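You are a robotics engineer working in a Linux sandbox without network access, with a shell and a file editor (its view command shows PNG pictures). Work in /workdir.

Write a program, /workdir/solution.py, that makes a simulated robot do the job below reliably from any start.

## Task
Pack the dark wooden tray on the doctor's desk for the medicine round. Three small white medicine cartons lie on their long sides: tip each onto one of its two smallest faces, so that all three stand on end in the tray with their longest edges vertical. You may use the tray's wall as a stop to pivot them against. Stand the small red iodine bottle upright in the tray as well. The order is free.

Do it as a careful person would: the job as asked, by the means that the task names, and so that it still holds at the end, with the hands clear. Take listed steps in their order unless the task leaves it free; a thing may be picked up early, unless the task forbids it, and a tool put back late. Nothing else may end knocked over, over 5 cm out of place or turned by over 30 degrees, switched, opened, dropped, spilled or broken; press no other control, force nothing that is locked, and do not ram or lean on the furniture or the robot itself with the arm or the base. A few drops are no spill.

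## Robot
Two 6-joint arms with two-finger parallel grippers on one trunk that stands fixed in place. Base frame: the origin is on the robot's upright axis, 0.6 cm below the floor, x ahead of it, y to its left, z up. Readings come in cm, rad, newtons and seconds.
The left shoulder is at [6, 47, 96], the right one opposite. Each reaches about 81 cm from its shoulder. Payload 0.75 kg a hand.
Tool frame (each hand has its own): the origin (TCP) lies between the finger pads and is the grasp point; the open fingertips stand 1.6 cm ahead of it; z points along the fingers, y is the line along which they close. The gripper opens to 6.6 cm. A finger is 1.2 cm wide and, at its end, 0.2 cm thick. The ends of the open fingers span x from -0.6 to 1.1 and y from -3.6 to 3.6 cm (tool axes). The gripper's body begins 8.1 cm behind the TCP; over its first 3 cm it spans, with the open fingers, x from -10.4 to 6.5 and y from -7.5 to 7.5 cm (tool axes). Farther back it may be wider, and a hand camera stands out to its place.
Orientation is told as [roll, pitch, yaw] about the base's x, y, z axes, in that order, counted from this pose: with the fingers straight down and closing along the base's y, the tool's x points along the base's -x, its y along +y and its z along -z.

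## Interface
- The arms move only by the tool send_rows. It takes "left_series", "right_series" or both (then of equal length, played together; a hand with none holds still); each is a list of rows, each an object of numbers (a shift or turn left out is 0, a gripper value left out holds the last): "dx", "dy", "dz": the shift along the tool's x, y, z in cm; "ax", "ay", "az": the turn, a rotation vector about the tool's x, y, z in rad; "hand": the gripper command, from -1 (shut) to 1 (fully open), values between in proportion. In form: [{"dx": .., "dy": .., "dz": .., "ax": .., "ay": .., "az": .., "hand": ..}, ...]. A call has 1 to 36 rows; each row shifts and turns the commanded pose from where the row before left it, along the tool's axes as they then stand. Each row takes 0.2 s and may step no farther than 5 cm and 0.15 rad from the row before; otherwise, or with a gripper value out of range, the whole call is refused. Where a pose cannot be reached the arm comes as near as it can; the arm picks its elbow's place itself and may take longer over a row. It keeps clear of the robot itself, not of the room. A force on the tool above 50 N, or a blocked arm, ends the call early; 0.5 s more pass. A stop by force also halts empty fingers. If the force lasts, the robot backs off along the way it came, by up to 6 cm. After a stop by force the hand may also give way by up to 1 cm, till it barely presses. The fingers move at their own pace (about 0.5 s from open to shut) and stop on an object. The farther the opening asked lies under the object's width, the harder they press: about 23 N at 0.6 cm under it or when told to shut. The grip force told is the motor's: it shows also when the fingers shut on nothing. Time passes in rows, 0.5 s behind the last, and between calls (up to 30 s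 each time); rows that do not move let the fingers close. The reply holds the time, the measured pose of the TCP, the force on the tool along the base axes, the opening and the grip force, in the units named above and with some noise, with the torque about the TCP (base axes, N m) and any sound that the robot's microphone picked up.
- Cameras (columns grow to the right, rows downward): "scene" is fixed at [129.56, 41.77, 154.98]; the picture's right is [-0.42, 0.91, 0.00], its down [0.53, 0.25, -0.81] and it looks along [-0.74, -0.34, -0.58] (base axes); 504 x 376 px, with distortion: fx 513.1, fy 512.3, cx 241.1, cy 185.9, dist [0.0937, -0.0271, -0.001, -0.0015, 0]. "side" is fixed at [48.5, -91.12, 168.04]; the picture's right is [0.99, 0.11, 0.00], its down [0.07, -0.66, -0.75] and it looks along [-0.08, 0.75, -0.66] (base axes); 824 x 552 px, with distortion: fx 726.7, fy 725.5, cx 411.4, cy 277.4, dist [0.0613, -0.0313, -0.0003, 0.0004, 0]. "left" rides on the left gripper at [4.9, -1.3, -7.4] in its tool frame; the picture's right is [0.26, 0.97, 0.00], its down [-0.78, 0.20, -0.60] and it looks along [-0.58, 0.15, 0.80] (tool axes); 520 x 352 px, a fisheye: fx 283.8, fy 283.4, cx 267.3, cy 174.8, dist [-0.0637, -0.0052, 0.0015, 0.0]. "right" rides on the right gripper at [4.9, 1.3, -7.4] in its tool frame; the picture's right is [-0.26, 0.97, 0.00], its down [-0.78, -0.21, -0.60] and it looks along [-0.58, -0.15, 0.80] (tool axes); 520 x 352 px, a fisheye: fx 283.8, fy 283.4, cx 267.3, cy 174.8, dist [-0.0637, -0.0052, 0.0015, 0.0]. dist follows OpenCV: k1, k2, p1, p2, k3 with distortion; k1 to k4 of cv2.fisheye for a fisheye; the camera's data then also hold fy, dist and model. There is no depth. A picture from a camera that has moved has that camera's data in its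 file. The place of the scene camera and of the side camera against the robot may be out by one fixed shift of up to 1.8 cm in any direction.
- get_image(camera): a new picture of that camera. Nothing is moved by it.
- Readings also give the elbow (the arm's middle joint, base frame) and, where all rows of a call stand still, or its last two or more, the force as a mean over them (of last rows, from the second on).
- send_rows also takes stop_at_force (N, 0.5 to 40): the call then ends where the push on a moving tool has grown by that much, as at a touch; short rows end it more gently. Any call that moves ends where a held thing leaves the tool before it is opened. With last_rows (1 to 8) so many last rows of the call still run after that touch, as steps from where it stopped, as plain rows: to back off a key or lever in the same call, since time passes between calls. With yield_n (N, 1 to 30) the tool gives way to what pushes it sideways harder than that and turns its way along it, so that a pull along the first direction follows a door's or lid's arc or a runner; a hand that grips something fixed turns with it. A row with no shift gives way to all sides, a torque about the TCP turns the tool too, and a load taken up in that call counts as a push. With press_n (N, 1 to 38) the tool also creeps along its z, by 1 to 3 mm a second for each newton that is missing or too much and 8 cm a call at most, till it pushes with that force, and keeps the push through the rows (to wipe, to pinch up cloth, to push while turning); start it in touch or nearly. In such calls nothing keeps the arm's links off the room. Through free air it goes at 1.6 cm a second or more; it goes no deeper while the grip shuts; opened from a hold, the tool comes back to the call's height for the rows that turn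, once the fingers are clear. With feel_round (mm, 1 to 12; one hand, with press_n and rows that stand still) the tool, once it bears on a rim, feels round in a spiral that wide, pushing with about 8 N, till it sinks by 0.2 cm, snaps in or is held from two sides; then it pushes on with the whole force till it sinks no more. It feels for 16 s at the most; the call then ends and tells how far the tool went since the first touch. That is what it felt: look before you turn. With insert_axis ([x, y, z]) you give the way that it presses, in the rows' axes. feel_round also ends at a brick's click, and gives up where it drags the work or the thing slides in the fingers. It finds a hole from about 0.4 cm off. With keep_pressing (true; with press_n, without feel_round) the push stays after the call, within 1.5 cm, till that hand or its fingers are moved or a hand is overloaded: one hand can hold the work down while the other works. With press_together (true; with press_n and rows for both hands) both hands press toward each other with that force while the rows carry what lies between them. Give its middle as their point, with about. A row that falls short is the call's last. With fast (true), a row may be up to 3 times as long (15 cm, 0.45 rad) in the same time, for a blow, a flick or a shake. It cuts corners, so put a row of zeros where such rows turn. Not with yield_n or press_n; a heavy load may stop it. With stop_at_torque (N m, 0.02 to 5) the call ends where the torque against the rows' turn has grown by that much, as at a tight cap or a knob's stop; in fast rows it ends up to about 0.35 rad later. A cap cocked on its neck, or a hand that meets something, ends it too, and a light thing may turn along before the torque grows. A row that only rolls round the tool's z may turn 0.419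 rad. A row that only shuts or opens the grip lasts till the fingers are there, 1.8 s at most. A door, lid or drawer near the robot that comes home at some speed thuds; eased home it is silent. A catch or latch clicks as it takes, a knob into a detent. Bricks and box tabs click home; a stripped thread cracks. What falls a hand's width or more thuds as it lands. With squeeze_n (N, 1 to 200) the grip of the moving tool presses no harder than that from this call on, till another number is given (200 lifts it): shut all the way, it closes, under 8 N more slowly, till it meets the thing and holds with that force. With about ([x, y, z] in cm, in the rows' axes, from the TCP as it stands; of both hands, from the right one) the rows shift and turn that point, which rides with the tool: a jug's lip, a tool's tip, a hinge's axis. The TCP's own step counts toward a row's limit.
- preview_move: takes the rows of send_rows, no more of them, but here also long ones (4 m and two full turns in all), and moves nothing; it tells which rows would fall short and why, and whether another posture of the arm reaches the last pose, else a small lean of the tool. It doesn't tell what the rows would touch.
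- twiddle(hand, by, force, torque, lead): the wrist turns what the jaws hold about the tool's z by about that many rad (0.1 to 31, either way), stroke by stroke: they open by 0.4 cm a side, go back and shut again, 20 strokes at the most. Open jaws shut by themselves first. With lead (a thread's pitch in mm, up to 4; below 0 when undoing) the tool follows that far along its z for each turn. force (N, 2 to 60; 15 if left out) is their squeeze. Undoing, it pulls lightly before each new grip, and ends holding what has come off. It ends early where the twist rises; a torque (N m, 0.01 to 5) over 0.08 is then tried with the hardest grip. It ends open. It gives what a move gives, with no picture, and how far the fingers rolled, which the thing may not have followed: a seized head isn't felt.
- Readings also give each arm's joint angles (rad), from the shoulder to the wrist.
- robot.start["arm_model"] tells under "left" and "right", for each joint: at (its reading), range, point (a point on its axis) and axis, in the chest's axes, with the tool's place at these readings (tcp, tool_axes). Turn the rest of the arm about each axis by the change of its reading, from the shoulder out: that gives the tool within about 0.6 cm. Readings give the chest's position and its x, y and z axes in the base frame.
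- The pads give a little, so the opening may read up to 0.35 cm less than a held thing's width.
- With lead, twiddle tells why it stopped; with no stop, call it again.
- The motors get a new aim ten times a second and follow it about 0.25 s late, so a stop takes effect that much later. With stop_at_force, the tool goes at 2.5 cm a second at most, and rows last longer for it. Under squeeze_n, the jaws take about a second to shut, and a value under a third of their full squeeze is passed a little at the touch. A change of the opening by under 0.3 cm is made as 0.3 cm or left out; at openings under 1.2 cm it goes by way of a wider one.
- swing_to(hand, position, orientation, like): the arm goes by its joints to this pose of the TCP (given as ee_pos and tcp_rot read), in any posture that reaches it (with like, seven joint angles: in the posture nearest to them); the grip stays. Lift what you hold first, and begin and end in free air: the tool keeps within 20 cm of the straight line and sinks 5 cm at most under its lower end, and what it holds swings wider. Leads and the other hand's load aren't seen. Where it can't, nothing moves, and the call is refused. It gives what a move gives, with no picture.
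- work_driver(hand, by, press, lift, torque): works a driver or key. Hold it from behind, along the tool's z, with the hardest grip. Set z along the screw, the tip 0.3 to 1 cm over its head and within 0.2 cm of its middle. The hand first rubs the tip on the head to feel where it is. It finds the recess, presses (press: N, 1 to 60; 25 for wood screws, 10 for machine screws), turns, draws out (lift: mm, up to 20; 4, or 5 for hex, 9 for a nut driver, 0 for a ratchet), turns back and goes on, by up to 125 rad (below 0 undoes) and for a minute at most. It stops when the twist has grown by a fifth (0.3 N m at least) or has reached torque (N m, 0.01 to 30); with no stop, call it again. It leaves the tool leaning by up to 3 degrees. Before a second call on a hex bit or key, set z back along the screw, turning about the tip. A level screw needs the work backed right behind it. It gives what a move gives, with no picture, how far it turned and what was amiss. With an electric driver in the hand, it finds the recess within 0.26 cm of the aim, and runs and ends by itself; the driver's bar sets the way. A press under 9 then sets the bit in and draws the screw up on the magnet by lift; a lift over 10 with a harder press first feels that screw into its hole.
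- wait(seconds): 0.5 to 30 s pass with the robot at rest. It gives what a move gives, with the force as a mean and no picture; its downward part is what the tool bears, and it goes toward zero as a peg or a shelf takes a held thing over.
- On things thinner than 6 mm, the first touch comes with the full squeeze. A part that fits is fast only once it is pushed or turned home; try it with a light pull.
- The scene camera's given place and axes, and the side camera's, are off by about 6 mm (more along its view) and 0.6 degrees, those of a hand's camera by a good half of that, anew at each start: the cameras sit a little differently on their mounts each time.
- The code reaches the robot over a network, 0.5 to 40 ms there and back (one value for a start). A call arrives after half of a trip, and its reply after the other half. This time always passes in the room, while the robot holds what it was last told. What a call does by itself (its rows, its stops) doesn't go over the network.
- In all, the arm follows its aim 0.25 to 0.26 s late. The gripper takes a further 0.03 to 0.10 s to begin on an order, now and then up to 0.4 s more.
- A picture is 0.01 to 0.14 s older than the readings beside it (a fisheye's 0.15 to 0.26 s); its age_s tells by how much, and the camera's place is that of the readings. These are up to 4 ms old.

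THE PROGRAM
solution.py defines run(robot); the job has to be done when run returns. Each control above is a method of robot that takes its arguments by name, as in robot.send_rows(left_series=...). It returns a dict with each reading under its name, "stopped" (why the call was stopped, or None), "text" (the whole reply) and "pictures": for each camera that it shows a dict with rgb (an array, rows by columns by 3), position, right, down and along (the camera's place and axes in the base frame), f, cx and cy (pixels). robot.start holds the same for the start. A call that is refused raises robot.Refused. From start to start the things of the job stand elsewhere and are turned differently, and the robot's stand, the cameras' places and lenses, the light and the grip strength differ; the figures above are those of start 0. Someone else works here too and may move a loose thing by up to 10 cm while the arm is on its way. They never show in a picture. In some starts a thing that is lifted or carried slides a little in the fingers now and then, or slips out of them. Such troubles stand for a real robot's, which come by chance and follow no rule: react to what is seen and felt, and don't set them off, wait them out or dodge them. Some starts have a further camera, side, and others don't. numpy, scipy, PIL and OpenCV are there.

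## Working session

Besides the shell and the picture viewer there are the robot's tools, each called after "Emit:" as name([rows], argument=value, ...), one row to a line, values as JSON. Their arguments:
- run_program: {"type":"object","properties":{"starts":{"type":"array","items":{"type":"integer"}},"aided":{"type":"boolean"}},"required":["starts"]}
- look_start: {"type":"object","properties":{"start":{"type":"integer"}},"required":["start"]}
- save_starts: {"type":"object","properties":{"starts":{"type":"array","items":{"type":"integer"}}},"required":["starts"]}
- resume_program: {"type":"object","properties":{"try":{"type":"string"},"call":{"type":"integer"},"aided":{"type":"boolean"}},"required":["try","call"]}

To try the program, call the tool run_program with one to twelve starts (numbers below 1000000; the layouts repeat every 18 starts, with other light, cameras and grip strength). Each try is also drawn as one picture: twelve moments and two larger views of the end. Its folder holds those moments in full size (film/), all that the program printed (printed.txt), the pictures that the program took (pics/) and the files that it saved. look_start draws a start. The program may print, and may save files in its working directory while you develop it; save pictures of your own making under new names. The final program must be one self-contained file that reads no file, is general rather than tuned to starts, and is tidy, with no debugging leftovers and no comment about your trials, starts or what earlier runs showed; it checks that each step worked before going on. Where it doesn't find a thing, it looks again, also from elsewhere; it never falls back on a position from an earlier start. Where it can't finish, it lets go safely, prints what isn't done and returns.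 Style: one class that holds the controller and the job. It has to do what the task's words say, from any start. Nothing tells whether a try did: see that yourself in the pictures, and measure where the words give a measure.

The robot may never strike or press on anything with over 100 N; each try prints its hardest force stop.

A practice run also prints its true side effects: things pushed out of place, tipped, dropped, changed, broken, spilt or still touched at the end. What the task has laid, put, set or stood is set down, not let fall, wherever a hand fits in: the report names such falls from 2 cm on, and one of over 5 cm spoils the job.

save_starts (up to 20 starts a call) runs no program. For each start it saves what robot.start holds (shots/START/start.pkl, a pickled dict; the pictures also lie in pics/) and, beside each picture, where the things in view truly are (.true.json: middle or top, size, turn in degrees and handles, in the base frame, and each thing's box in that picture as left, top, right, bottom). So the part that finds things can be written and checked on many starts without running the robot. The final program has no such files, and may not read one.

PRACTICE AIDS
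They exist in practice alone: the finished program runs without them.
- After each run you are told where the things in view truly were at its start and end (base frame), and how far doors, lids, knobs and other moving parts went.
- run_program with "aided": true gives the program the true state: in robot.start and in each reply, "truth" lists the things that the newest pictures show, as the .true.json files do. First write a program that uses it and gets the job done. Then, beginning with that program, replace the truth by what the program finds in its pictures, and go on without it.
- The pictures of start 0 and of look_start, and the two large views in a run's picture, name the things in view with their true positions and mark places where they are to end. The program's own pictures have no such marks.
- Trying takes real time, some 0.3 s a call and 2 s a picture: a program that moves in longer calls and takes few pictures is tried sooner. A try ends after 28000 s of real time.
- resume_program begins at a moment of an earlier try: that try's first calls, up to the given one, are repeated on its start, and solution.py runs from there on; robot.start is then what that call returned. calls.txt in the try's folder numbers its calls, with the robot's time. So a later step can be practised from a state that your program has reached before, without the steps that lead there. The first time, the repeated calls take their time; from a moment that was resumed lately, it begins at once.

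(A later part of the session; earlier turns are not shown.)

```bash
cd /workdir/dev; cat p1_arm.py
```

```text
    # ------------------------------------------------------------------ kinematics

    def forward(self, arm, q):
        """Tool pose at the given joint angles, with each joint's place and axis."""
        waist = about_z(arm.side * q[0])
        elbow = arm.shoulder + (waist @ about_y(q[1] + ELBOW_OFFSET))[:, 2] * UPPER_ARM
        forearm = waist @ about_y(q[1] + q[2])
        wrist = elbow + forearm[:, 2] * FOREARM
        rolled = forearm @ about_z(arm.side * q[3])
        axes = rolled @ about_y(q[4]) @ about_z(arm.side * q[5])
        return Record(p=wrist + axes[:, 2] * HAND, R=axes, elbow=elbow, wrist=wrist,
                      pivots=(arm.shoulder, arm.shoulder, elbow, wrist, wrist, wrist),
                      hinges=(arm.side * UP, waist[:, 1], waist[:, 1], arm.side * forearm[:, 2], rolled[:, 1],
                              arm.side * axes[:, 2]))

    def reach_wrist(self, arm, wrist):
        """Waist, shoulder and elbow angles that bring the wrist as near as can be to a point."""
        x, y, z = wrist - arm.shoulder
        cosine = (x * x + y * y + z * z - UPPER_ARM ** 2 - FOREARM ** 2) / (2 * UPPER_ARM * FOREARM)
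        bend = math.acos(min(max(cosine, -1.0), 0.98))
        slope = math.atan2(math.hypot(x, y), z) - math.atan2(FOREARM * math.sin(bend),
                                                             UPPER_ARM + FOREARM * math.cos(bend))
        return [arm.side * math.atan2(y, x), slope - ELBOW_OFFSET, bend + ELBOW_OFFSET]

    def joints_for(self, arm, tool):
        """Joint angles for a tool pose; they may lie outside the working range."""
        q = self.reach_wrist(arm, tool.p - tool.R[:, 2] * HAND)
        rest = (about_z(arm.side * q[0]) @ about_y(q[1] + q[2])).T @ tool.R
        return np.array(q + [arm.side * math.atan2(rest[1, 2], rest[0, 2]), math.acos(min(rest[2, 2], 1.0)),
                             arm.side * math.atan2(rest[2, 1], -rest[2, 0])])

    @staticmethod
    def joint_room(q):
        """How far joint angles are from the nearest end of their working range."""
        return min((q - JOINT_MIN).min(), (JOINT_MAX - q).min())

    def straight(self, arm, start, goal):
        """Joint path along which the tool goes in a straight line from joints start to a pose."""
        begin = self.forward(arm, start)
        shift, twist = goal.p - begin.p, turn_between(begin.R, goal.R)
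        path = [self.joints_for(arm, pose(begin.p + t * shift, turn(t * twist) @ begin.R))
                for t in np.linspace(0, 1, 9)[1:]]
        return np.unwrap([start] + path, axis=0)

    def sweep(self, arm, start, goal):
        """Joint path on which the wrist joints turn evenly and the tool keeps near the straight line."""
        begin, end = self.forward(arm, start), self.forward(arm, goal)
        path = []
        for t in np.linspace(0, 1, 21):
            q = start + t * (goal - start)
            for _ in range(4):
                now = self.forward(arm, q)
                q[:3] = self.reach_wrist(arm, now.wrist + 0.6 * (begin.p + t * (end.p - begin.p) - now.p))
            path.append(q)

    def error_terms(self, arm, q):
        """How far each unknown error of an arm, at its usual size, shifts and turns the tool."""
        tool = self.forward(arm, q)
        by_joint = np.c_[np.cross(tool.hinges, tool.p - tool.pivots), tool.hinges].T
        return np.c_[by_joint * JOINT_ERROR, 0.6 * np.eye(6, 3), 0.3 * np.eye(6, 3) @ tool.R]

    def note_sighting(self, arm, q, tool):
        """Learn, by regression on all such sightings, from where the tool was seen at these joint readings."""
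        read, stray = self.forward(arm, q), np.repeat([0.35, 0.015], 3) ** 2
        arm.sightings.append((q, self.error_terms(arm, q), np.r_[tool.p - read.p, turn_between(read.R, tool.R)]))
        joints, terms, misses = map(np.array, zip(*arm.sightings))
        terms = np.vstack(terms)
        alike = np.exp(-((joints - joints[:, None]) ** 2).sum(axis=2)) + 0.15 * np.eye(len(joints))
        weights = np.linalg.solve(terms @ terms.T + np.kron(alike, np.diag(stray)), misses.ravel())
        arm.errors, arm.seen_at, arm.strays = terms.T @ weights, joints, weights.reshape(-1, 6) * stray

    def error_at(self, arm, q):
        """The shift and turn from where the joints read the tool to where it truly is."""
        return self.error_terms(arm, q) @ arm.errors + np.exp(-((arm.seen_at - q) ** 2).sum(axis=1)) @ arm.strays

    def tool_of(self, arm, q=None):
        """Where the tool truly is, now or at the given joint readings."""
        q = arm.q if q is None else q
        tool, error = self.forward(arm, q), self.error_at(arm, q)
        return pose(tool.p + error[:3], turn(error[3:]) @ tool.R)

    def as_read(self, arm, tool):
        """The pose that the joints will read when the tool is truly at this one."""
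        read = tool
        for _ in range(3):
            error = self.error_at(arm, self.joints_for(arm, read))
            read = pose(tool.p - error[:3], turn(-error[3:]) @ tool.R)
        return read

    # ------------------------------------------------------------------ motion

    def read(self, reply):
        for arm in self.arms.values():
            arm.q = np.delete(np.array(reply[arm.name + "_joint angles"], float), 2)
            arm.opening = reply[arm.name + "_opening"]

    def send(self, arm, rows, **options):
        """Play rows; False if the robot refused them, ended them early or didn't get there."""
        done = True
        for first in range(0, len(rows), 36):
            try:
                reply = self.robot.send_rows(**{arm.name + "_series": rows[first:first + 36]}, **options)
                self.read(reply)
                done = not reply["stopped"]
            except self.robot.Refused:
                done = False
            if not done:
                break
        if not done or abs(arm.q - arm.command).max() > 0.15:
            arm.command = arm.q.copy()
            return False
        return True

    def follow(self, arm, path, pace):
        """Run along a joint path at up to pace cm a row, aiming ahead by each joint's friction lag."""
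        tools = [self.forward(arm, q) for q in path]
        lengths = [max(np.linalg.norm(b.p - a.p), 22 * np.linalg.norm(turn_between(a.R, b.R)), 14 * abs(qb - qa).max())
                   for a, b, qa, qb in zip(tools, tools[1:], path, path[1:])]
        marks = np.r_[0, np.cumsum(np.array(lengths) + 1e-6)]
        t = np.linspace(0, 1, int(1.3 * marks[-1] / pace) + 3)[1:]
        aims = np.array([np.interp((0.4 * t + 0.6 * t * t * (3 - 2 * t)) * marks[-1], marks, q) for q in path.T]).T
        rows, turned_at, joints = [], arm.q.copy(), np.arange(6)
        lag, moved = arm.q - arm.command, np.zeros(6, bool)
        for aim in aims:
            going = abs(aim - turned_at) > 0.002
            arm.rising[going] = (aim > turned_at)[going]
            turned_at[going] = aim[going]
            moved |= going
            rows += self.rows_to(arm, aim - np.where(moved, arm.lag[arm.rising, joints], lag))
        done = self.send(arm, rows)
        if done and not arm.touching:
            arm.lag[arm.rising, joints] = np.where(moved, np.clip(arm.q - arm.command, -0.07, 0.07),
                                                   arm.lag[arm.rising, joints])
        return done

    def rows_to(self, arm, command):
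        """Rows that take the commanded pose to that of the given joint angles."""
        begin, end = self.forward(arm, arm.command), self.forward(arm, command)
        shift, twist = end.p - begin.p, turn_between(begin.R, end.R)
        count = int(max(np.linalg.norm(shift) / 4.5, np.linalg.norm(twist) / 0.14)) + 1
        steps = [np.array([shift, twist]) @ turn(twist * row / count) @ begin.R / count for row in range(count)]
        arm.command = command
        return [dict(zip(("dx", "dy", "dz", "ax", "ay", "az"), step.ravel().tolist())) for step in steps]

    def go_straight(self, arm, tool, pace=1.0):
        return self.follow(arm, self.straight(arm, arm.q, self.as_read(arm, tool)), pace)

    def settle(self, arm, tool):
        """Go straight to a pose and make up for what friction leaves of the way; False if that fails."""
        for pace in (0.8, 0.4, 0.4):
            if np.linalg.norm(self.tool_of(arm).p - tool.p) < 0.3:
                break
            if not self.go_straight(arm, tool, pace):
                return False
        return np.linalg.norm(self.tool_of(arm).p - tool.p) < 0.9

    def travel(self, arm, tool):
        """Go to a pose by a clear route, gently when carrying; False if there is none or the arm is stopped."""
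        grip = self.grip if self.grip and self.grip.arm is arm else None
        path = self.route(arm, arm.q, tool, arm.opening, grip)
        return path is not None and self.follow(arm, path, 2.0 if grip else 3.0)

    def set_jaws(self, arm, opening, **options):
        self.send(arm, [{"hand": 2 * opening / FULL_OPENING - 1}] + [{"dx": 0.0}] * 3, **options)
```

```bash
cd /workdir/dev; cat p2_plan.py
```

```text
    # ------------------------------------------------------------------ the scene as solids

    def in_tray(self, point):
        x, y, _ = ((point - self.tray.p) @ self.tray.R).T
        return (abs(x) < TRAY_X) & (abs(y) < TRAY_Y)

    def resting(self, kind, posture, x, y, heading):
        """A thing that rests at a spot, on the desk or on the tray's floor."""
        axes = about_z(heading) @ POSTURE[posture]
        p = np.array([x, y, self.tray.p[2] + abs(axes[2]) @ HALF[kind]])
        p[2] += TRAY_FLOOR * self.in_tray(p)
        return Record(kind=kind, posture=posture, p=p, R=axes, half=HALF[kind], round=kind == "bottle")

    def packed(self, thing):
        return thing.posture == "end" and self.in_tray(thing.p)

    def fallen(self, thing):
        return thing.posture != "end" and self.in_tray(thing.p)

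    def tray_walls(self):
        x, y, w = TRAY_X, TRAY_Y, TRAY_WALL
        return [block(self.tray, (-x, -y, TRAY_FOOT), (w - x, y, TRAY_FRONT)),
                block(self.tray, (x - w, -y, TRAY_FOOT), (x, y, TRAY_RIM)),
                block(self.tray, (-x, -y, TRAY_FOOT), (x, w - y, TRAY_RIM)),
                block(self.tray, (-x, y - w, TRAY_FOOT), (x, y, TRAY_RIM))]

    def supports(self):
        return [block(self.tray, (-60, -80, -20), (80, 80, 0)),
                block(self.tray, (-TRAY_X, -TRAY_Y, 0), (TRAY_X, TRAY_Y, TRAY_FLOOR))]

    def all_but(self, thing):
        return [other for other in self.things if other is not thing]

    def loads(self):
        return [self.grip.thing] if self.grip else []

    def fixtures(self, arm):
        """What an arm always has to keep clear of: the tray's walls, the desk's far part and the robot."""
        idle = self.forward(self.other(arm), self.other(arm).home)
        return self.tray_walls() + [block(self.tray, (TRAY_X + 4, -60, 0), (80, 60, 60)),
                                    block(pose(DECK[0], EYE), -DECK[1] - 1.5, DECK[1] + 1.5),
                                    block(idle, (-15, -12, -27), (10, 12, 5))]

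    def hand_parts(self, opening):
        """Surface points, in tool axes, of each convex part of the hand."""
        return self.body + [(finger + [0, opening / 2, 0]) * [1, way, 1] for way in (-1, 1) for finger in self.finger]

    def hand_cloud(self, tools, opening):
        """Points on the hand at these poses, with the room that each needs for the hand's errors."""
        points = np.vstack(self.hand_parts(opening))
        need = 0.3 + 0.07 * np.hypot(points[:, 0], points[:, 2])
        return Record(points=np.array([tool.p + points @ tool.R.T for tool in tools], np.float32), need=need, rooms={})

    @staticmethod
    def load_cloud(kind, places):
        """Points on a thing at these poses."""
        x, y, z = HALF[kind] * ([0.9, 0.9, 1] if kind == "bottle" else 1)
        points = lattice((-x, x, -y, y, -z), (-x, x, -y, y, z), 1.8)
        return Record(points=np.array([place.p + points @ place.R.T for place in places]), need=0.0, rooms={})

    @staticmethod
    def room(cloud, solids):
        """For each pose of a cloud, the room that is left between it and the solids."""
        for solid in solids:
            if id(solid) not in cloud.rooms:
                cloud.rooms[id(solid)] = solid, (distance(cloud.points, solid) - cloud.need).min(axis=1)
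        return np.min([cloud.rooms[id(solid)][1] for solid in solids] + [np.full(len(cloud.points), 99.0)], axis=0)

    # ------------------------------------------------------------------ planning

    @staticmethod
    def merit(room, enough):
        """Zero for enough room, falling ever faster below that, and minus infinity for none."""
        return np.where(room > 0, -np.maximum(1 - room / enough, 0) ** 2, -np.inf)

    def pose_merit(self, arm, tool):
        """Merit of a tool pose by the joints' room on the way down to it, and by earlier setbacks there."""
        low, high = (self.joints_for(arm, raised(tool, height)) - arm.errors[:6] * JOINT_ERROR for height in (0, 7.5))
        if abs(high - low).max() > 1.2:
            return -np.inf
        setbacks = sum(np.linalg.norm(tool.p - other.p) < 2 and abs(tool.R - other.R).max() < 0.3 for other in self.setbacks)
        return self.merit(min(self.joint_room(low), self.joint_room(high)), 0.25) - setbacks

    @staticmethod
    def grip_shapes(thing, arm):
        """Ways to put the jaws round a thing: (heading, lean, width, offset of the TCP from its middle, merit)."""
        if thing.posture == "end" and thing.round:
            outward = math.atan2(*(thing.p - arm.shoulder)[1::-1])
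            return [(outward + swing, lean, 4.0, height * UP, merit) for height, merit in ((-1.2, 0), (0.0, -2))
                    for swing in np.radians([0, -25, 25, -50, 50, -80, 80]) for lean in np.radians([10, 22, 35, 50])]
        if thing.posture == "end":
            return [(math.atan2(*(way * thing.R[1::-1, 1])), lean, 3.0, 2.0 * UP, 0)
                    for way in (-1, 1) for lean in np.radians([-22, 0, 22, 35, 50])]
        if thing.round:
            width, holds = 4.0, [(0.5, 0.3, 0), (-1.0, 0.3, -0.5), (0.0, 0.9, -0.5)]
        else:
            width, top = (3.0, 2.5) if thing.posture == "side" else (5.0, 1.5)
            holds = [(1.9, max(top - 1.2, 0.5), 0), (0.6, max(top - 1.2, 0.5), 0), (1.9, top - 0.3, -1), (0.0, top - 0.3, -1),
                     (3.0, top - 0.8, -1), (-2.5, top - 0.8, -1)]
        return [(math.atan2(end[1], end[0]), lean, width, (thing.R[:, 2] if thing.round else end) * along + above * UP, merit)
                for end in (thing.R[:, 2], -thing.R[:, 2]) for along, above, merit in holds
                for lean in np.radians([-44, -36, -28, -20, 0, 20])]

    def grips(self, thing):
        """The ways in which a hand can take a thing, were there no other loose things."""
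        found = []
        for arm in self.arms.values():
            fixtures = self.fixtures(arm)
            for heading, lean, width, offset, merit in self.grip_shapes(thing, arm):
                tool = pose(thing.p + offset, tool_axes(heading, lean))
                merit += self.pose_merit(arm, tool)
                if np.isinf(merit) or self.room(self.hand_cloud([tool], width), self.supports())[0] < -0.4:
                    continue
                for opening in {min(width + gap, FULL_OPENING) for gap in (1.3, 1.9, 2.6, 3.6)}:
                    cloud = self.hand_cloud([tool, raised(tool, 3), backed_off(tool, 3), backed_off(tool, HOVER["pick"])],
                                            opening)
                    found.append(Record(arm=arm, thing=thing, tool=tool, width=width, opening=opening, cloud=cloud,
                                        room=self.room(cloud, fixtures).min(), merit=merit,
                                        held=chain(inverse(tool), thing)))
        return found

    def grip_merit(self, grip, others, give):
        """Merit of a grip among loose things, which the hand's margin may overlap by give."""
        room = min(grip.room, self.room(grip.cloud, others).min()) + give
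        return grip.merit + 3 * self.merit(min(room, (grip.opening - grip.width) / 2 - 0.3), 1.4)

    @staticmethod
    def lean_for(grip, upright):
        """The hand's lean at which what it holds is upright, or else lies level."""
        x, _, z = FINGERS_DOWN @ grip.held.R[:, 2]
        lean = math.atan2(x, z) + (0 if upright else math.pi / 2)
        return lean if upright and grip.thing.round else (lean + 1.3) % math.pi - 1.3

    def set_down(self, grip, upright, x, y, heading):
        """The tool's pose, and the thing, when what a grip holds is lowered onto a spot."""
        axes = tool_axes(heading, self.lean_for(grip, upright))
        thing = Record(**{**vars(grip.thing), "R": axes @ grip.held.R, "p": np.array([x, y, self.tray.p[2]])})
        thing.posture = "end" if upright else "flat" if grip.width > 4.5 else "side"
        depth = thing.half[2 if upright else 0] if thing.round else abs(thing.R[2]) @ thing.half
        thing.p[2] += TRAY_FLOOR * self.in_tray(thing.p) + depth
        return Record(tool=pose(thing.p - axes @ grip.held.p, axes), thing=thing, upright=upright, spot=(x, y, heading))

    def places(self, grip, upright):
        """The ways to stand in the tray, or lay down anywhere, what a grip holds, were there no other loose things."""
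        arm, found = grip.arm, []
        if not -0.8 < self.lean_for(grip, upright) < 1.35:
            return None
        spots = [self.tray.p + self.tray.R @ [across, along, 0]
                 for across in (5.5, 2.0, -1.5, -5.0) for along in np.linspace(-10.5, 10.5, 7)]
        for spot, swing in itertools.product(spots + ([] if upright else self.desk_spots), np.radians(range(-60, 61, 15))):
            place = self.set_down(grip, upright, *spot[:2], math.atan2(*(spot - arm.shoulder)[1::-1]) + swing)
            place.merit = self.pose_merit(arm, place.tool) - 0.1 * abs(swing)
            place.merit += 0.02 * (spot - self.tray.p) @ self.tray.R[:, 0] * (1 if upright else -1)
            if np.isfinite(place.merit):
                found.append(place)
        if not found:
            return None
        return Record(options=found, solids=self.fixtures(arm), supports=self.supports(),
                      hand=self.hand_cloud([place.tool for place in found], min(grip.width + 3.0, FULL_OPENING)),
                      load=self.load_cloud(grip.thing.kind, [place.thing for place in found]),
                      hand_lift=0.0 if upright else 2.0)

    def best_places(self, places, others, count):
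        """The best few of these places, each at another spot, among the given loose things: (merit, place)."""
        if places is None:
            return []
        rooms = np.minimum(self.room(places.hand, places.solids + others),
                           self.room(places.hand, places.supports) + places.hand_lift)
        merits = (np.array([place.merit for place in places.options]) + 3 * self.merit(rooms, 2.0)
                  + 2 * self.merit(self.room(places.load, places.solids) - 1.0, 1.5)
                  + 2 * self.merit(self.room(places.load, others) - 1.0, 3.5)
                  + 6 * self.merit(self.room(places.load, list(filter(self.fallen, others))), 10.0))
        best = {}
        for index in np.argsort(-merits):
            if np.isfinite(merits[index]) and len(best) < count:
                best.setdefault(places.options[index].spot[:2], (merits[index], places.options[index]))
        return list(best.values())

    def route(self, arm, start, goal, opening, grip):
        """The lowest clear joint path from joints start up, across and down to a tool pose, or None."""
        begin, goal = self.forward(arm, start), self.as_read(arm, goal)
        solids = self.fixtures(arm) + self.supports() + self.all_but(grip and grip.thing)
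        for enough, rise in itertools.product((2.5, 1.5, 0.3), (0, 2, 4, 6, 9, 12, 16, 20)):
            level = min(begin.p[2], goal.p[2]) + rise
            up = self.straight(arm, start, raised(begin, max(level - begin.p[2], 0)))
            down = self.straight(arm, self.joints_for(arm, goal), raised(goal, max(level - goal.p[2], 0)))[::-1]
            across = self.sweep(arm, up[-1], down[0])
            path = np.vstack([up, across[1:], down[1:]])
            if min(self.joint_room(q) for q in path) < min(self.joint_room(start), 0) - 0.1:
                continue
            tools = [self.tool_of(arm, q) for q in across]
            rooms = self.room(self.hand_cloud(tools, opening), solids)
            if grip:
                loads = self.load_cloud(grip.thing.kind, [chain(tool, grip.held) for tool in tools])
                rooms = np.minimum(rooms, self.room(loads, solids) - 0.5)
            if rooms.min() >= enough:
                return path
        return None

    def can_travel(self, grip, place):
        """Whether there is a way to a grip and from there to a place."""
        arm, start = grip.arm, grip.arm.q
        if grip is not self.grip:
            if self.route(arm, start, backed_off(grip.tool, HOVER["pick"]), grip.opening, None) is None:
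                return False
            start = self.joints_for(arm, self.as_read(arm, raised(grip.tool, HOVER["pick"])))
        return self.route(arm, start, raised(place.tool, HOVER["place"]), grip.width, grip) is not None

    def best_grips(self, grips, others, give):
        """Of the grips that differ only in their opening or by a half turn, the best: (key, merit, grip)."""
        best = {}
        for grip in grips:
            key = grip.arm.name, grip.width, *np.round([self.lean_for(grip, True), *grip.held.p], 1)
            merit = self.grip_merit(grip, others, give) if grip is not self.grip else 0.0
            if merit > best.get(key, (key, -np.inf))[1]:
                best[key] = key, merit, grip
        return sorted(best.values(), key=lambda option: -option[1])

    def plan_packing(self, firsts, choices, places, give):
        """Beam search over orders, grips and places: the (grip, place) for one of the firsts that leads farthest, or None."""
        beam, ways = [Record(merit=0.0, todo=choices, done=[], first=None)], []
        staying = [thing for thing in self.things if not any(thing is choice.thing for choice in choices)]
        while beam:
            grown = []
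            for way in beam:
                for choice in way.todo if way.first else firsts:
                    rest = [other for other in way.todo if other is not choice]
                    others = [other.thing for other in rest] + way.done + staying
                    for key, merit, grip in self.best_grips(choice.tipping, others, give)[:8]:
                        if key not in places:
                            places[key] = self.places(grip, True)
                        grown += [Record(merit=way.merit + merit + more, todo=rest, done=way.done + [place.thing],
                                         first=way.first or (grip, place))
                                  for more, place in self.best_places(places[key], others, 8)]
            beam = self.spread(grown)
            ways = beam + ways
        steps = {id(way.first): way.first for way in ways}
        return next((step for step in steps.values() if self.can_travel(*step)), None)

    @staticmethod
    def spread(ways):
        """The best ways, but few of those that have the same things left, and one for each set of spots."""
        kept = {}
        for way in sorted(ways, key=lambda way: -way.merit):
            group = kept.setdefault(tuple(id(choice) for choice in way.todo), {})
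            if len(group) < 10:
                group.setdefault(frozenset(tuple(thing.p[:2].round()) for thing in way.done), way)
        return sorted((way for group in kept.values() for way in group.values()), key=lambda way: -way.merit)

    def plan_relaying(self, choices, give):
        """A (grip, place) that lays a thing down where there is room to tip it, or None."""
        for choice in choices:
            others = self.all_but(choice.thing)
            for _, _, grip in self.best_grips(choice.grips, others, give)[:6]:
                for _, place in self.best_places(self.places(grip, False), others, 4):
                    if self.best_grips(self.choice(place.thing).tipping, others, -0.3) and self.can_travel(grip, place):
                        return grip, place
        return None

    def choice(self, thing, grips=None):
        """A thing with its grips, and those of them with which it can be stood up."""
        grips = grips or self.grips(thing)
        return Record(thing=thing, grips=grips, tipping=[grip for grip in grips if -0.4 < self.lean_for(grip, True) < 1.35])

    def plan(self, firsts, choices):
        """A (grip, place) for one of the firsts, or None; tight grips are taken only where there are no others."""
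        places = {}
        for give in (0.0, 0.5, 1.0):
            step = self.plan_packing(firsts, choices, places, give) or self.plan_relaying(firsts, give)
            if step:
                return step
        return None

    def plan_clearing(self, fallen, choices):
        """A (grip, place) that moves a packed thing away from one that lies in the tray, or None."""
        pairs = itertools.product([choice.thing.p for choice in fallen], filter(self.packed, self.things))
        for spot, thing in sorted(pairs, key=lambda pair: np.linalg.norm(pair[1].p - pair[0])):
            first, gap = [self.choice(thing)], np.linalg.norm(thing.p - spot)
            step = gap < 14 and self.plan_packing(first, first + choices, {}, 0.5)
            if step and np.linalg.norm(step[1].thing.p - spot) > gap + 3:
                return step
        return None

    def next_step(self):
        """The (grip, place) to go on with, or None. What is held comes first, then what lies in the tray."""
        choices = [self.choice(thing) for thing in self.things if not self.packed(thing)]
        if self.grip:
            held = [self.choice(self.grip.thing, [self.grip])]
            return self.plan(held, held + choices)
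        fallen = [choice for choice in choices if self.fallen(choice.thing)]
        return self.plan(fallen, choices) or self.plan_clearing(fallen, choices) or self.plan(choices, choices)
```

```bash
cd /workdir/dev; cat p5_vision.py
```

```text
    # ------------------------------------------------------------------ pictures

    def take_view(self, name, hide_load=False):
        """A picture, with its camera tethered to where that is believed to be."""
        picture = self.robot.get_image(camera=name)["pictures"][name]
        red, green, blue = np.moveaxis(np.log(cv2.GaussianBlur(picture["rgb"].astype(np.float32), (0, 0), 0.7) + 25), -1, 0)
        view = Record(name=name, lens=picture, p=np.array(picture["position"], float),
                      R=np.c_[picture["right"], picture["down"], picture["along"]],
                      colour=np.dstack([(red + green + blue) / 3, 1.5 * (red - green), 2 * (green - blue)]))
        if name in self.arms:
            arm = self.arms[name]
            tool = tether(self.tool_of(arm), BASE, 0.7, 0.025 if arm.sightings else 0.06)
            view.q, mount = arm.q, chain(inverse(self.forward(arm, arm.q)), view)
            tether(put(view, chain(tool, mount)), tool, 0.05, 0.002)
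        elif name in self.mounts:
            tether(put(view, self.mounts[name]), BASE, 0.05, 0.001)
        else:
            tether(view, BASE, 1.0, 0.01)
        view.free = self.free_of_robot(view, hide_load)
        view.both = np.dstack([view.colour, view.free])
        return view

    def free_of_robot(self, view, hide_load):
        """Mask of the pixels that the robot doesn't fill; slim fingers seen from afar don't count."""
        free = np.zeros(view.colour.shape[:2], np.uint8)
        free[3:-3, 3:-3] = 1
        for arm in self.arms.values():
            tool, links = self.tool_of(arm), self.forward(arm, arm.q)
            parts = [tool.p + part @ tool.R.T for part in self.hand_parts(arm.opening)]
            if arm.name == view.name:
                parts = parts[len(self.body):]
            else:
                joints = [arm.shoulder - 15 * UP, arm.shoulder, links.elbow, links.wrist]
                parts = [(part[:, None] + 0.8 * BALL).reshape(-1, 3) for part in parts[:len(self.body)]]
                parts += [np.vstack([a + 6 * BALL, b + 6 * BALL]) for a, b in zip(joints, joints[1:])]
            if hide_load and self.grip and self.grip.arm is arm:
                load = chain(tool, self.grip.held)
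                parts.append(load.p + 1.2 * self.shapes[self.grip.thing.kind].points @ load.R.T)
            for part in parts:
                cv2.fillConvexPoly(free, cv2.convexHull(project(view, part).clip(-3000, 3000).astype(np.int32)), 0)
        return free.astype(np.float32)

    def in_sight(self, view, points, thing=None):
        """Which points on a thing are in the picture, and hidden neither by the robot nor by other things."""
        seen = sample(view.free, project(view, points)) > 0.99
        ways = view.p - points[seen]
        ways /= np.linalg.norm(ways, axis=1, keepdims=True)
        rays = points[seen, None] + np.r_[0.6:12:0.6, 12:32:1.5][:, None] * ways[:, None]
        screens = [(other, 0.3) for other in self.things + self.loads() if other is not thing]
        for solid, margin in screens + [(wall, -0.1) for wall in self.tray_walls()]:
            clear = distance(rays, solid).min(axis=1) > margin
            seen[seen], rays = clear, rays[clear]
        return seen

    def edges(self, view, thing):
        """Points on the edges of a thing that a camera sees, with their pixels and the normals there."""
        shape = self.shapes[thing.kind]
        points = thing.p + shape.points @ thing.R.T
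        facing = (shape.faces @ thing.R.T * (view.p - points)).sum(axis=2) > 0
        shown = np.where(shape.sharp, facing.any(axis=0), facing[0] != facing[1])
        shown[shown] = self.in_sight(view, points[shown], thing)
        points, tangents = points[shown], shape.tangents[shown] @ thing.R.T
        pixels = project(view, points)
        rates = np.stack([project(view, points + 0.01 * axis) - pixels for axis in EYE], -1) / 0.01
        along = np.einsum("nij,nj->ni", rates, tangents)
        length = np.linalg.norm(along, axis=1) + 1e-6
        normals = along[:, ::-1] * [1, -1] / length[:, None]
        scale = view.lens["f"] / np.linalg.norm(view.p - points, axis=1)
        return Record(points=points, pixels=pixels, normals=normals, rates=np.einsum("ni,nij->nj", normals, rates),
                      scale=scale, weights=np.minimum(length / scale, 1))

    @staticmethod
    def edge_offsets(view, edges, reach):
        """Offsets in pixels from model edges to the likeliest colour steps near them, and the steps' clearness."""
        width = np.hypot(1.2, reach * edges.scale)[:, None]
        offsets = width * np.linspace(-2.5, 2.5, 25)
        gap = np.maximum(0.25 * width, 1.0)
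        across, along = edges.normals[:, None], (edges.normals[:, ::-1] * [1, -1] * edges.scale[:, None])[:, None]
        middle = edges.pixels[:, None] + offsets[..., None] * across
        step = np.mean([sample(view.colour, middle + shift * along + gap[..., None] * across)
                        - sample(view.colour, middle + shift * along - gap[..., None] * across)
                        for shift in (-0.4, -0.2, 0, 0.2, 0.4)], axis=0)
        step = np.linalg.norm(step, axis=2) * (sample(view.free, middle) > 0.99)
        before, peak, after = step[:, :-2], step[:, 1:-1], step[:, 2:]
        clearness = (peak >= np.maximum(before, after)) * peak ** 2 / (peak ** 2 + 0.25 ** 2)
        likely = clearness * np.exp(-0.5 * (offsets[:, 1:-1] / width) ** 2)
        best = np.arange(len(peak)), likely.argmax(axis=1)
        nudge = (after - before)[best] / np.maximum(2 * (2 * peak - before - after)[best], 1e-6)
        return offsets[:, 1:-1][best] + nudge.clip(-0.5, 0.5) * width[:, 0] * 5 / 24, likely[best]

    def fit(self, views, things, reaches):
        """Adjust things, cameras and what they are tethered to, so that model edges meet the pictures' edges."""
        bodies = list(views) + list(things)
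        for body in bodies:
            if hasattr(body.anchor, "anchor") and not any(body.anchor is other for other in bodies):
                bodies.append(body.anchor)
        columns = {id(body): slice(6 * i, 6 * i + 6) for i, body in enumerate(bodies)}

        def equations(points, rates, body, other):
            rows = np.zeros((len(points), 6 * len(bodies)))
            for sign, member in ((1, body), (-1, other)):
                if id(member) in columns:
                    rows[:, columns[id(member)]] = sign * np.c_[rates[:, :3], rates[:, 3:] + np.cross(points - member.p, rates[:, :3])]
            return rows

        for reach in reaches:
            rows, misses = [], []
            for body in bodies:
                axes, expected = body.anchor.R.T, chain(body.anchor, body.expected)
                rates = np.kron(np.eye(2), axes) / body.slack[:, None]
                rows.append(equations(np.tile(body.p, (6, 1)), rates, body, body.anchor))
                misses.append(rates @ np.r_[expected.p - body.p, turn_between(body.R, expected.R)])
            for view, thing in itertools.product(views, things):
                edges = self.edges(view, thing)
                if len(edges.points):
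                    offsets, clearness = self.edge_offsets(view, edges, reach)
                    weights = np.sqrt(clearness * edges.weights) / np.hypot(2.0, 0.15 * edges.scale)
                    rows.append(equations(edges.points, np.c_[edges.rates, 0 * edges.rates] * weights[:, None], thing, view))
                    misses.append(offsets * weights)
            rows = np.vstack(rows)
            steps = np.linalg.solve(rows.T @ rows, rows.T @ np.concatenate(misses))
            for body in bodies:
                step = steps[columns[id(body)]]
                body.p, body.R = body.p + step[:3], turn(step[3:]) @ body.R

    # ------------------------------------------------------------------ searching

    def paint(self, view):
        """Mark how pale, and how red, each pixel is when compared with the desk as this camera last saw it."""
        spots = [(x, y, 0) for x in range(-24, 10) for y in range(-22, 23) if x < -14 or abs(y) > 18]
        spots = self.tray.p + spots @ self.tray.R.T
        colours = sample(view.colour, project(view, spots))[self.in_sight(view, spots)]
        if len(colours) > 80:
            self.desk_colours[view.name] = np.median(colours, axis=0)
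        desk = self.desk_colours.get(view.name, np.median(view.colour, axis=(0, 1)))
        light, red, yellow = np.moveaxis(view.colour - desk, -1, 0)
        view.marks = np.dstack([np.minimum(ramp(-red - 0.4 * yellow, 0.02, 0.25), ramp(light - 1.5 * red, -0.7, -0.2)),
                                np.minimum(ramp(red, 0.05, 0.4), ramp(light + 0.6 * red, -0.9, -0.1)), view.free])

    def likeness(self, view, kind, centres, axes, margin):
        """For a shape at many poses: the sums and counts of how well a picture bears out its outline and colours."""
        shape, count = self.shapes[kind], len(centres)
        eyes = np.einsum("ni,nij->nj", view.p - centres, axes)
        facing = eyes @ shape.faces.transpose(0, 2, 1) > (shape.faces * shape.points).sum(axis=2)[:, None]
        which, edge = np.nonzero(facing[0] != facing[1])
        inside, outside = (project(view, np.float32(
            (centres[:, None] + (shape.points + way * shape.bulges) @ axes.transpose(0, 2, 1))[which, edge]))
            for way in (-margin, margin))
        inner, outer = sample(view.both, inside), sample(view.both, outside)
        seen, step = np.minimum(inner[:, 3], outer[:, 3]) > 0.99, (inner - outer)[:, :3]
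        if kind == "tray":
            clear = ramp(step[:, 1] - 0.5 * step[:, 0], -0.6, 0.6)
            return np.array([np.bincount(which, seen * clear, count), np.bincount(which, seen, count)])
        spill = np.maximum(sample(view.marks, outside)[:, 0], 0)
        clear = (2 - 2 / (1 + (step ** 2).sum(axis=1) / 0.25 ** 2)) * (1 - spill) - 1
        marks = sample(view.marks, project(view, centres[:, None] + shape.skin.points @ axes.transpose(0, 2, 1)))
        shown = np.maximum(eyes @ shape.skin.normals.T / np.linalg.norm(eyes, axis=1)[:, None] - 0.15, 0) * (marks[..., 2] > 0.99)
        return np.array([np.bincount(which, seen * clear, count), np.bincount(which, seen, count),
                         (shown * np.where(shape.skin.red, marks[..., 1], marks[..., 0])).sum(axis=1), shown.sum(axis=1)])

    def find_tray(self, views):
        """Search the space in front of the robot for the tray's dark outline."""
        steps, headings = np.arange(-24, 24.1, 2.0), np.arange(-5, 6) * 0.1
        spots = np.array([(heading, 55 + x, y, DESK_HEIGHT) for heading in headings for x in steps for y in steps])
        axes, total = np.array([about_z(heading) for heading in spots[:, 0]]), 0
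        for view in views:
            likeness = sum(self.likeness(view, "tray", spots[:, 1:], axes, margin) for margin in (1.0, 3.0))
            blur = 2.5 if view.name in SIDE else 0.8
            total += np.log(gaussian_filter(np.exp(20 * self.belief(likeness, 1.2)).reshape(len(headings), len(steps), -1),
                                            (0.4 * blur, blur, blur)))
        self.tray = Record(kind="tray", p=spots[total.argmax(), 1:], R=axes[total.argmax()])

    def aim(self, view, spread):
        """Turn a camera, by up to a few times spread, till it has all that is known where its picture shows it."""
        ways, distant = np.c_[0 * EYE, view.R.T], np.linalg.norm(self.tray.p - view.p)

        def score(twists, margin):
            total = -0.01 * (twists ** 2).sum(axis=1) / spread ** 2
            for body, widest in [(self.tray, 9.0)] + [(thing, 1.0) for thing in self.things]:
                seen_at = counter_moved(body, view.p, twists @ ways)
                total += self.belief(self.likeness(view, body.kind, *seen_at, min(margin * distant, widest)), 0.6)
            return total

        best = search(score, np.zeros(3), [1, 1, 0.5], ((spread, 0.06), (0.035, 0.03), (0.015, 0.016)))
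        make_move([view], view.p, best @ ways)

    def register(self, views):
        """Find the tray, and with it where the cameras truly were."""
        self.things = []
        self.find_tray(views)
        tether(self.tray, BASE, [99, 99, 2], [1e-4, 1e-4, 9])
        hand_views = [view for view in views if view.name in self.arms]
        for view in hand_views:
            self.aim(view, 2 * view.anchor.slack[3])
        self.fit(hand_views, [self.tray], [1.5, 1, 1, 0.7, 0.5])
        for view in views:
            if view.name not in self.mounts:
                self.aim(view, 0.03)
        self.fit(views, [self.tray], [1, 0.7, 0.5, 0.3, 0.2, 0.2])
        for view in views:
            self.paint(view)

    def rate(self, views, kind, posture, spots, margin):
        """How well the pictures show a resting thing at each spot (x, y, heading), from 0 to 1."""
        axes = Rotation.from_rotvec(spots[:, 2:] * UP).as_matrix() @ POSTURE[posture]
        centres = np.c_[spots[:, :2], np.full(len(spots), self.tray.p[2] + abs(POSTURE[posture][2]) @ HALF[kind])]
        centres[:, 2] += TRAY_FLOOR * self.in_tray(centres)
        return self.belief(sum(self.likeness(view, kind, centres, axes, margin) for view in views), 1.0)

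    @staticmethod
    def belief(likeness, caution):
        """One figure for a likeness; with caution, the little that is seen of a thing counts for less."""
        if len(likeness) == 2:
            return likeness[0] / (likeness[1] + 50 * caution)
        clear, edges, fitting, patches = likeness
        return (clear + edges) / (2 * edges + 50 * caution) * (fitting + patches) / (2 * patches + 6 * caution)

    def shortlists(self, views, area, fineness, sorts):
        """For each kind and posture, the likeliest spots among these points, each at several headings."""
        lists = {}
        for kind, posture in sorts:
            count, arc = SEARCHES[kind, posture]
            spots = np.array([(x, y, heading) for x, y, _ in area
                              for heading in np.linspace(0, arc, 1 + (count - 1) * fineness, endpoint=False)])
            lists[kind, posture] = spots[np.argsort(-self.rate(views, kind, posture, spots, 0.8))[:len(spots) // 20 + 8]]
        return lists

    def best_thing(self, views, shortlists, kinds):
        """The thing of one of these kinds that the pictures show most plainly, near the listed spots."""
        found = []
        for (kind, posture), spots in shortlists.items():
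            if kind in kinds:
                score = functools.partial(self.rate, views, kind, posture)
                spot = search(score, spots[np.argsort(-score(spots, 0.8))[:8]], [1, 1, 0.25], ((0.7, 0.6), (0.3, 0.45)), 160)
                found.append(self.resting(kind, posture, *spot))
                found[-1].belief = score(spot[None], 0.45)[0]
        return max(found, key=lambda thing: thing.belief)

    def without(self, views, things):
        """The pictures with these things blanked out."""
        copies = [Record(**{**vars(view), "both": view.both.copy(), "marks": view.marks.copy()}) for view in views]
        for view, thing in itertools.product(copies, things):
            hull = cv2.convexHull(np.int32(project(view, thing.p + 1.08 * self.shapes[thing.kind].points @ thing.R.T)))
            blank = cv2.fillConvexPoly(np.zeros_like(view.free), hull, 1) > 0
            view.both[blank] = view.marks[blank] = 0
        return copies

    def missing(self):
        """The kinds of the things that are neither found nor in a hand."""
        kinds = list(KINDS)
        for thing in self.things + self.loads():
            kinds.remove(thing.kind)
        return kinds

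    def adjust(self, views, reaches):
        for thing in self.things:
            tether(thing, self.tray, [2, 2, 0.1], [0.02, 0.02, 0.5])
        self.fit(views, [self.tray] + self.things, reaches)

    def find_things(self, views):
        """Find the cartons and the bottle, the plainest first; then take a closer look at each."""
        area = [(x, y, 0) for x in np.arange(-35, TRAY_X, 1.5) for y in np.arange(-28, 31, 1.5)]
        shortlists = self.shortlists(views, self.tray.p + area @ self.tray.R.T, 1, SEARCHES)
        while self.missing():
            self.things.append(self.best_thing(self.without(views, self.things), shortlists, self.missing()))
        for view in views:
            if view.name not in self.mounts:
                self.aim(view, 0.03)
        self.adjust(views, [1, 1, 0.7, 0.5, 0.4, 0.3, 0.2])
        for index, thing in enumerate(self.things):
            clear = self.without(views, self.all_but(thing))
            self.things[index] = self.best_thing(clear, self.shortlists(clear, thing.p + square(3, 1), 2, SEARCHES),
                                                 [thing.kind])
        self.things = [thing for thing in self.things if thing.belief > FOUND]
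        self.adjust(views, [0.5, 0.4, 0.3, 0.2, 0.15, 0.1])

    def make_out(self, views):
        """Work out the whole scene from these pictures; False if they don't show the tray."""
        self.register(views)
        self.find_things(views)
        if self.belief_in(views, self.tray, 0.3) < FOUND:
            self.tray, self.things = None, []
            return False
        for view in views:
            if view.name in self.arms:
                self.note_sighting(self.arms[view.name], view.q, view.anchor)
            else:
                self.mounts[view.name] = pose(view.p, view.R)
        return True

    # ------------------------------------------------------------------ looking from close by

    def seek_hand(self, views, own, loads):
        """Search round where a hand is believed to be for the pose that the pictures bear out best."""
        tool, spread = own.anchor, np.array([1.0, 0.7, 0.55, 0.03, 0.03, 0.03])

        def score(moves, margin):
            sights = [(own, body.kind, *counter_moved(body, tool.p, moves)) for body in [self.tray] + self.things]
            sights += [(view, load.kind, *moved(load, tool.p, moves)) for load in loads for view in views if view is not own]
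            likenesses = [self.likeness(*sight, margin) for sight in sights]
            return (sum([1, 0.3, 3, 0][:len(likeness)] @ likeness for likeness in likenesses)
                    - 2 * ((moves / spread) ** 2).sum(axis=1))

        best = search(score, np.zeros(6), spread, ((1.0, 1.0), (0.5, 0.8), (0.3, 0.6), (0.15, 0.45)))
        make_move([tool, own] + loads, tool.p, best)

    def follow_load(self, own):
        """Find how the load has slid in the fingers since the last look, by where its print now lies."""
        grip, tool = self.grip, own.anchor
        load, shape, last = grip.thing, self.shapes[grip.thing.kind].print, grip.last_view
        was = chain(last.anchor, grip.held)
        eyes, before = (last.p - was.p) @ was.R - shape.points, project(last, was.p + shape.points @ was.R.T)
        shown = (eyes * shape.normals).sum(axis=1) > 0.4 * np.linalg.norm(eyes, axis=1)
        shown &= sample(last.free, before) > 0.99
        ways = np.kron(np.eye(2), tool.R.T) * np.c_[[1, 0.25, 1, 0.06, 0.25, 0.08]]

        def score(slides, blur):
            places, axes = moved(load, tool.p, slides @ ways)
            now = project(own, np.float32(places[:, None] + shape.points[shown] @ axes.transpose(0, 2, 1)))
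            old, new = sample(pattern(last, blur), before[shown]), sample(pattern(own, blur), now)
            return (new @ old / np.sqrt(old @ old * (new * new).sum(axis=1) + 1e-6)
                    - 0.03 * np.log(1 + (slides ** 2).sum(axis=1) / 0.3 ** 2))

        put(load, chain(tool, grip.held))
        sinks = np.outer([0, 0, 2, 4], np.r_[-tool.R[2] * [1, 0, 1], 0, 0, 0])
        best = search(score, sinks, np.ones(6), ((0.8, 7), (0.4, 5), (0.25, 4), (0.15, 3), (0.07, 2)), 1600)
        make_move([load], tool.p, best @ ways)
        grip.held, grip.last_view = chain(inverse(tool), load), own

    def belief_in(self, views, body, caution):
        return self.belief(sum(self.likeness(view, body.kind, body.p[None], body.R[None], 0.5) for view in views), caution)[0]

    def doubt(self, views, thing):
        """How much more plainly the pictures show a thing elsewhere than in its place, times how far off that is."""
        views = self.without(views, self.all_but(thing) + self.loads())
        shortlists = self.shortlists(views, thing.p + square(10.5, 1.5), 1, [(thing.kind, thing.posture)])
        rival = self.best_thing(views, shortlists, [thing.kind])
        off = distance(rival.p + self.shapes[thing.kind].points @ rival.R.T, thing).max()
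        return (rival.belief - self.belief_in(views, thing, 1.0)) * min(off, 2.5)

    def track(self, arm, target=None):
        """Find anew, by what stands around, where a hand is. False if the things are not where they were."""
        views = [self.take_view(name) for name in self.cameras]
        own, loads = views[self.cameras.index(arm.name)], self.loads()
        tether(self.tray, BASE, 0.05, 0.002)
        for thing in self.things:
            tether(thing, self.tray, 0.15, 0.02)
        for load in loads:
            self.follow_load(own)
            tether(load, own.anchor, [0.3, 0.2, 0.3], 0.03)
        for view in views:
            self.paint(view)
        self.seek_hand(views, own, loads)
        self.fit(views, [self.tray] + self.things + loads, [0.5, 0.4, 0.3, 0.2, 0.15, 0.1])
        for load in loads:
            self.grip.held = chain(inverse(own.anchor), load)
        if target and self.doubt(views, target) > TARGET_MOVED:
            return False
        if self.wary and (self.belief_in(views, self.tray, 0.3) < IN_PLACE
                          or any(self.doubt(views, thing) > OTHER_MOVED for thing in self.all_but(target))):
            self.wary = False
            return False
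        self.note_sighting(arm, own.q, own.anchor)
        return True
```

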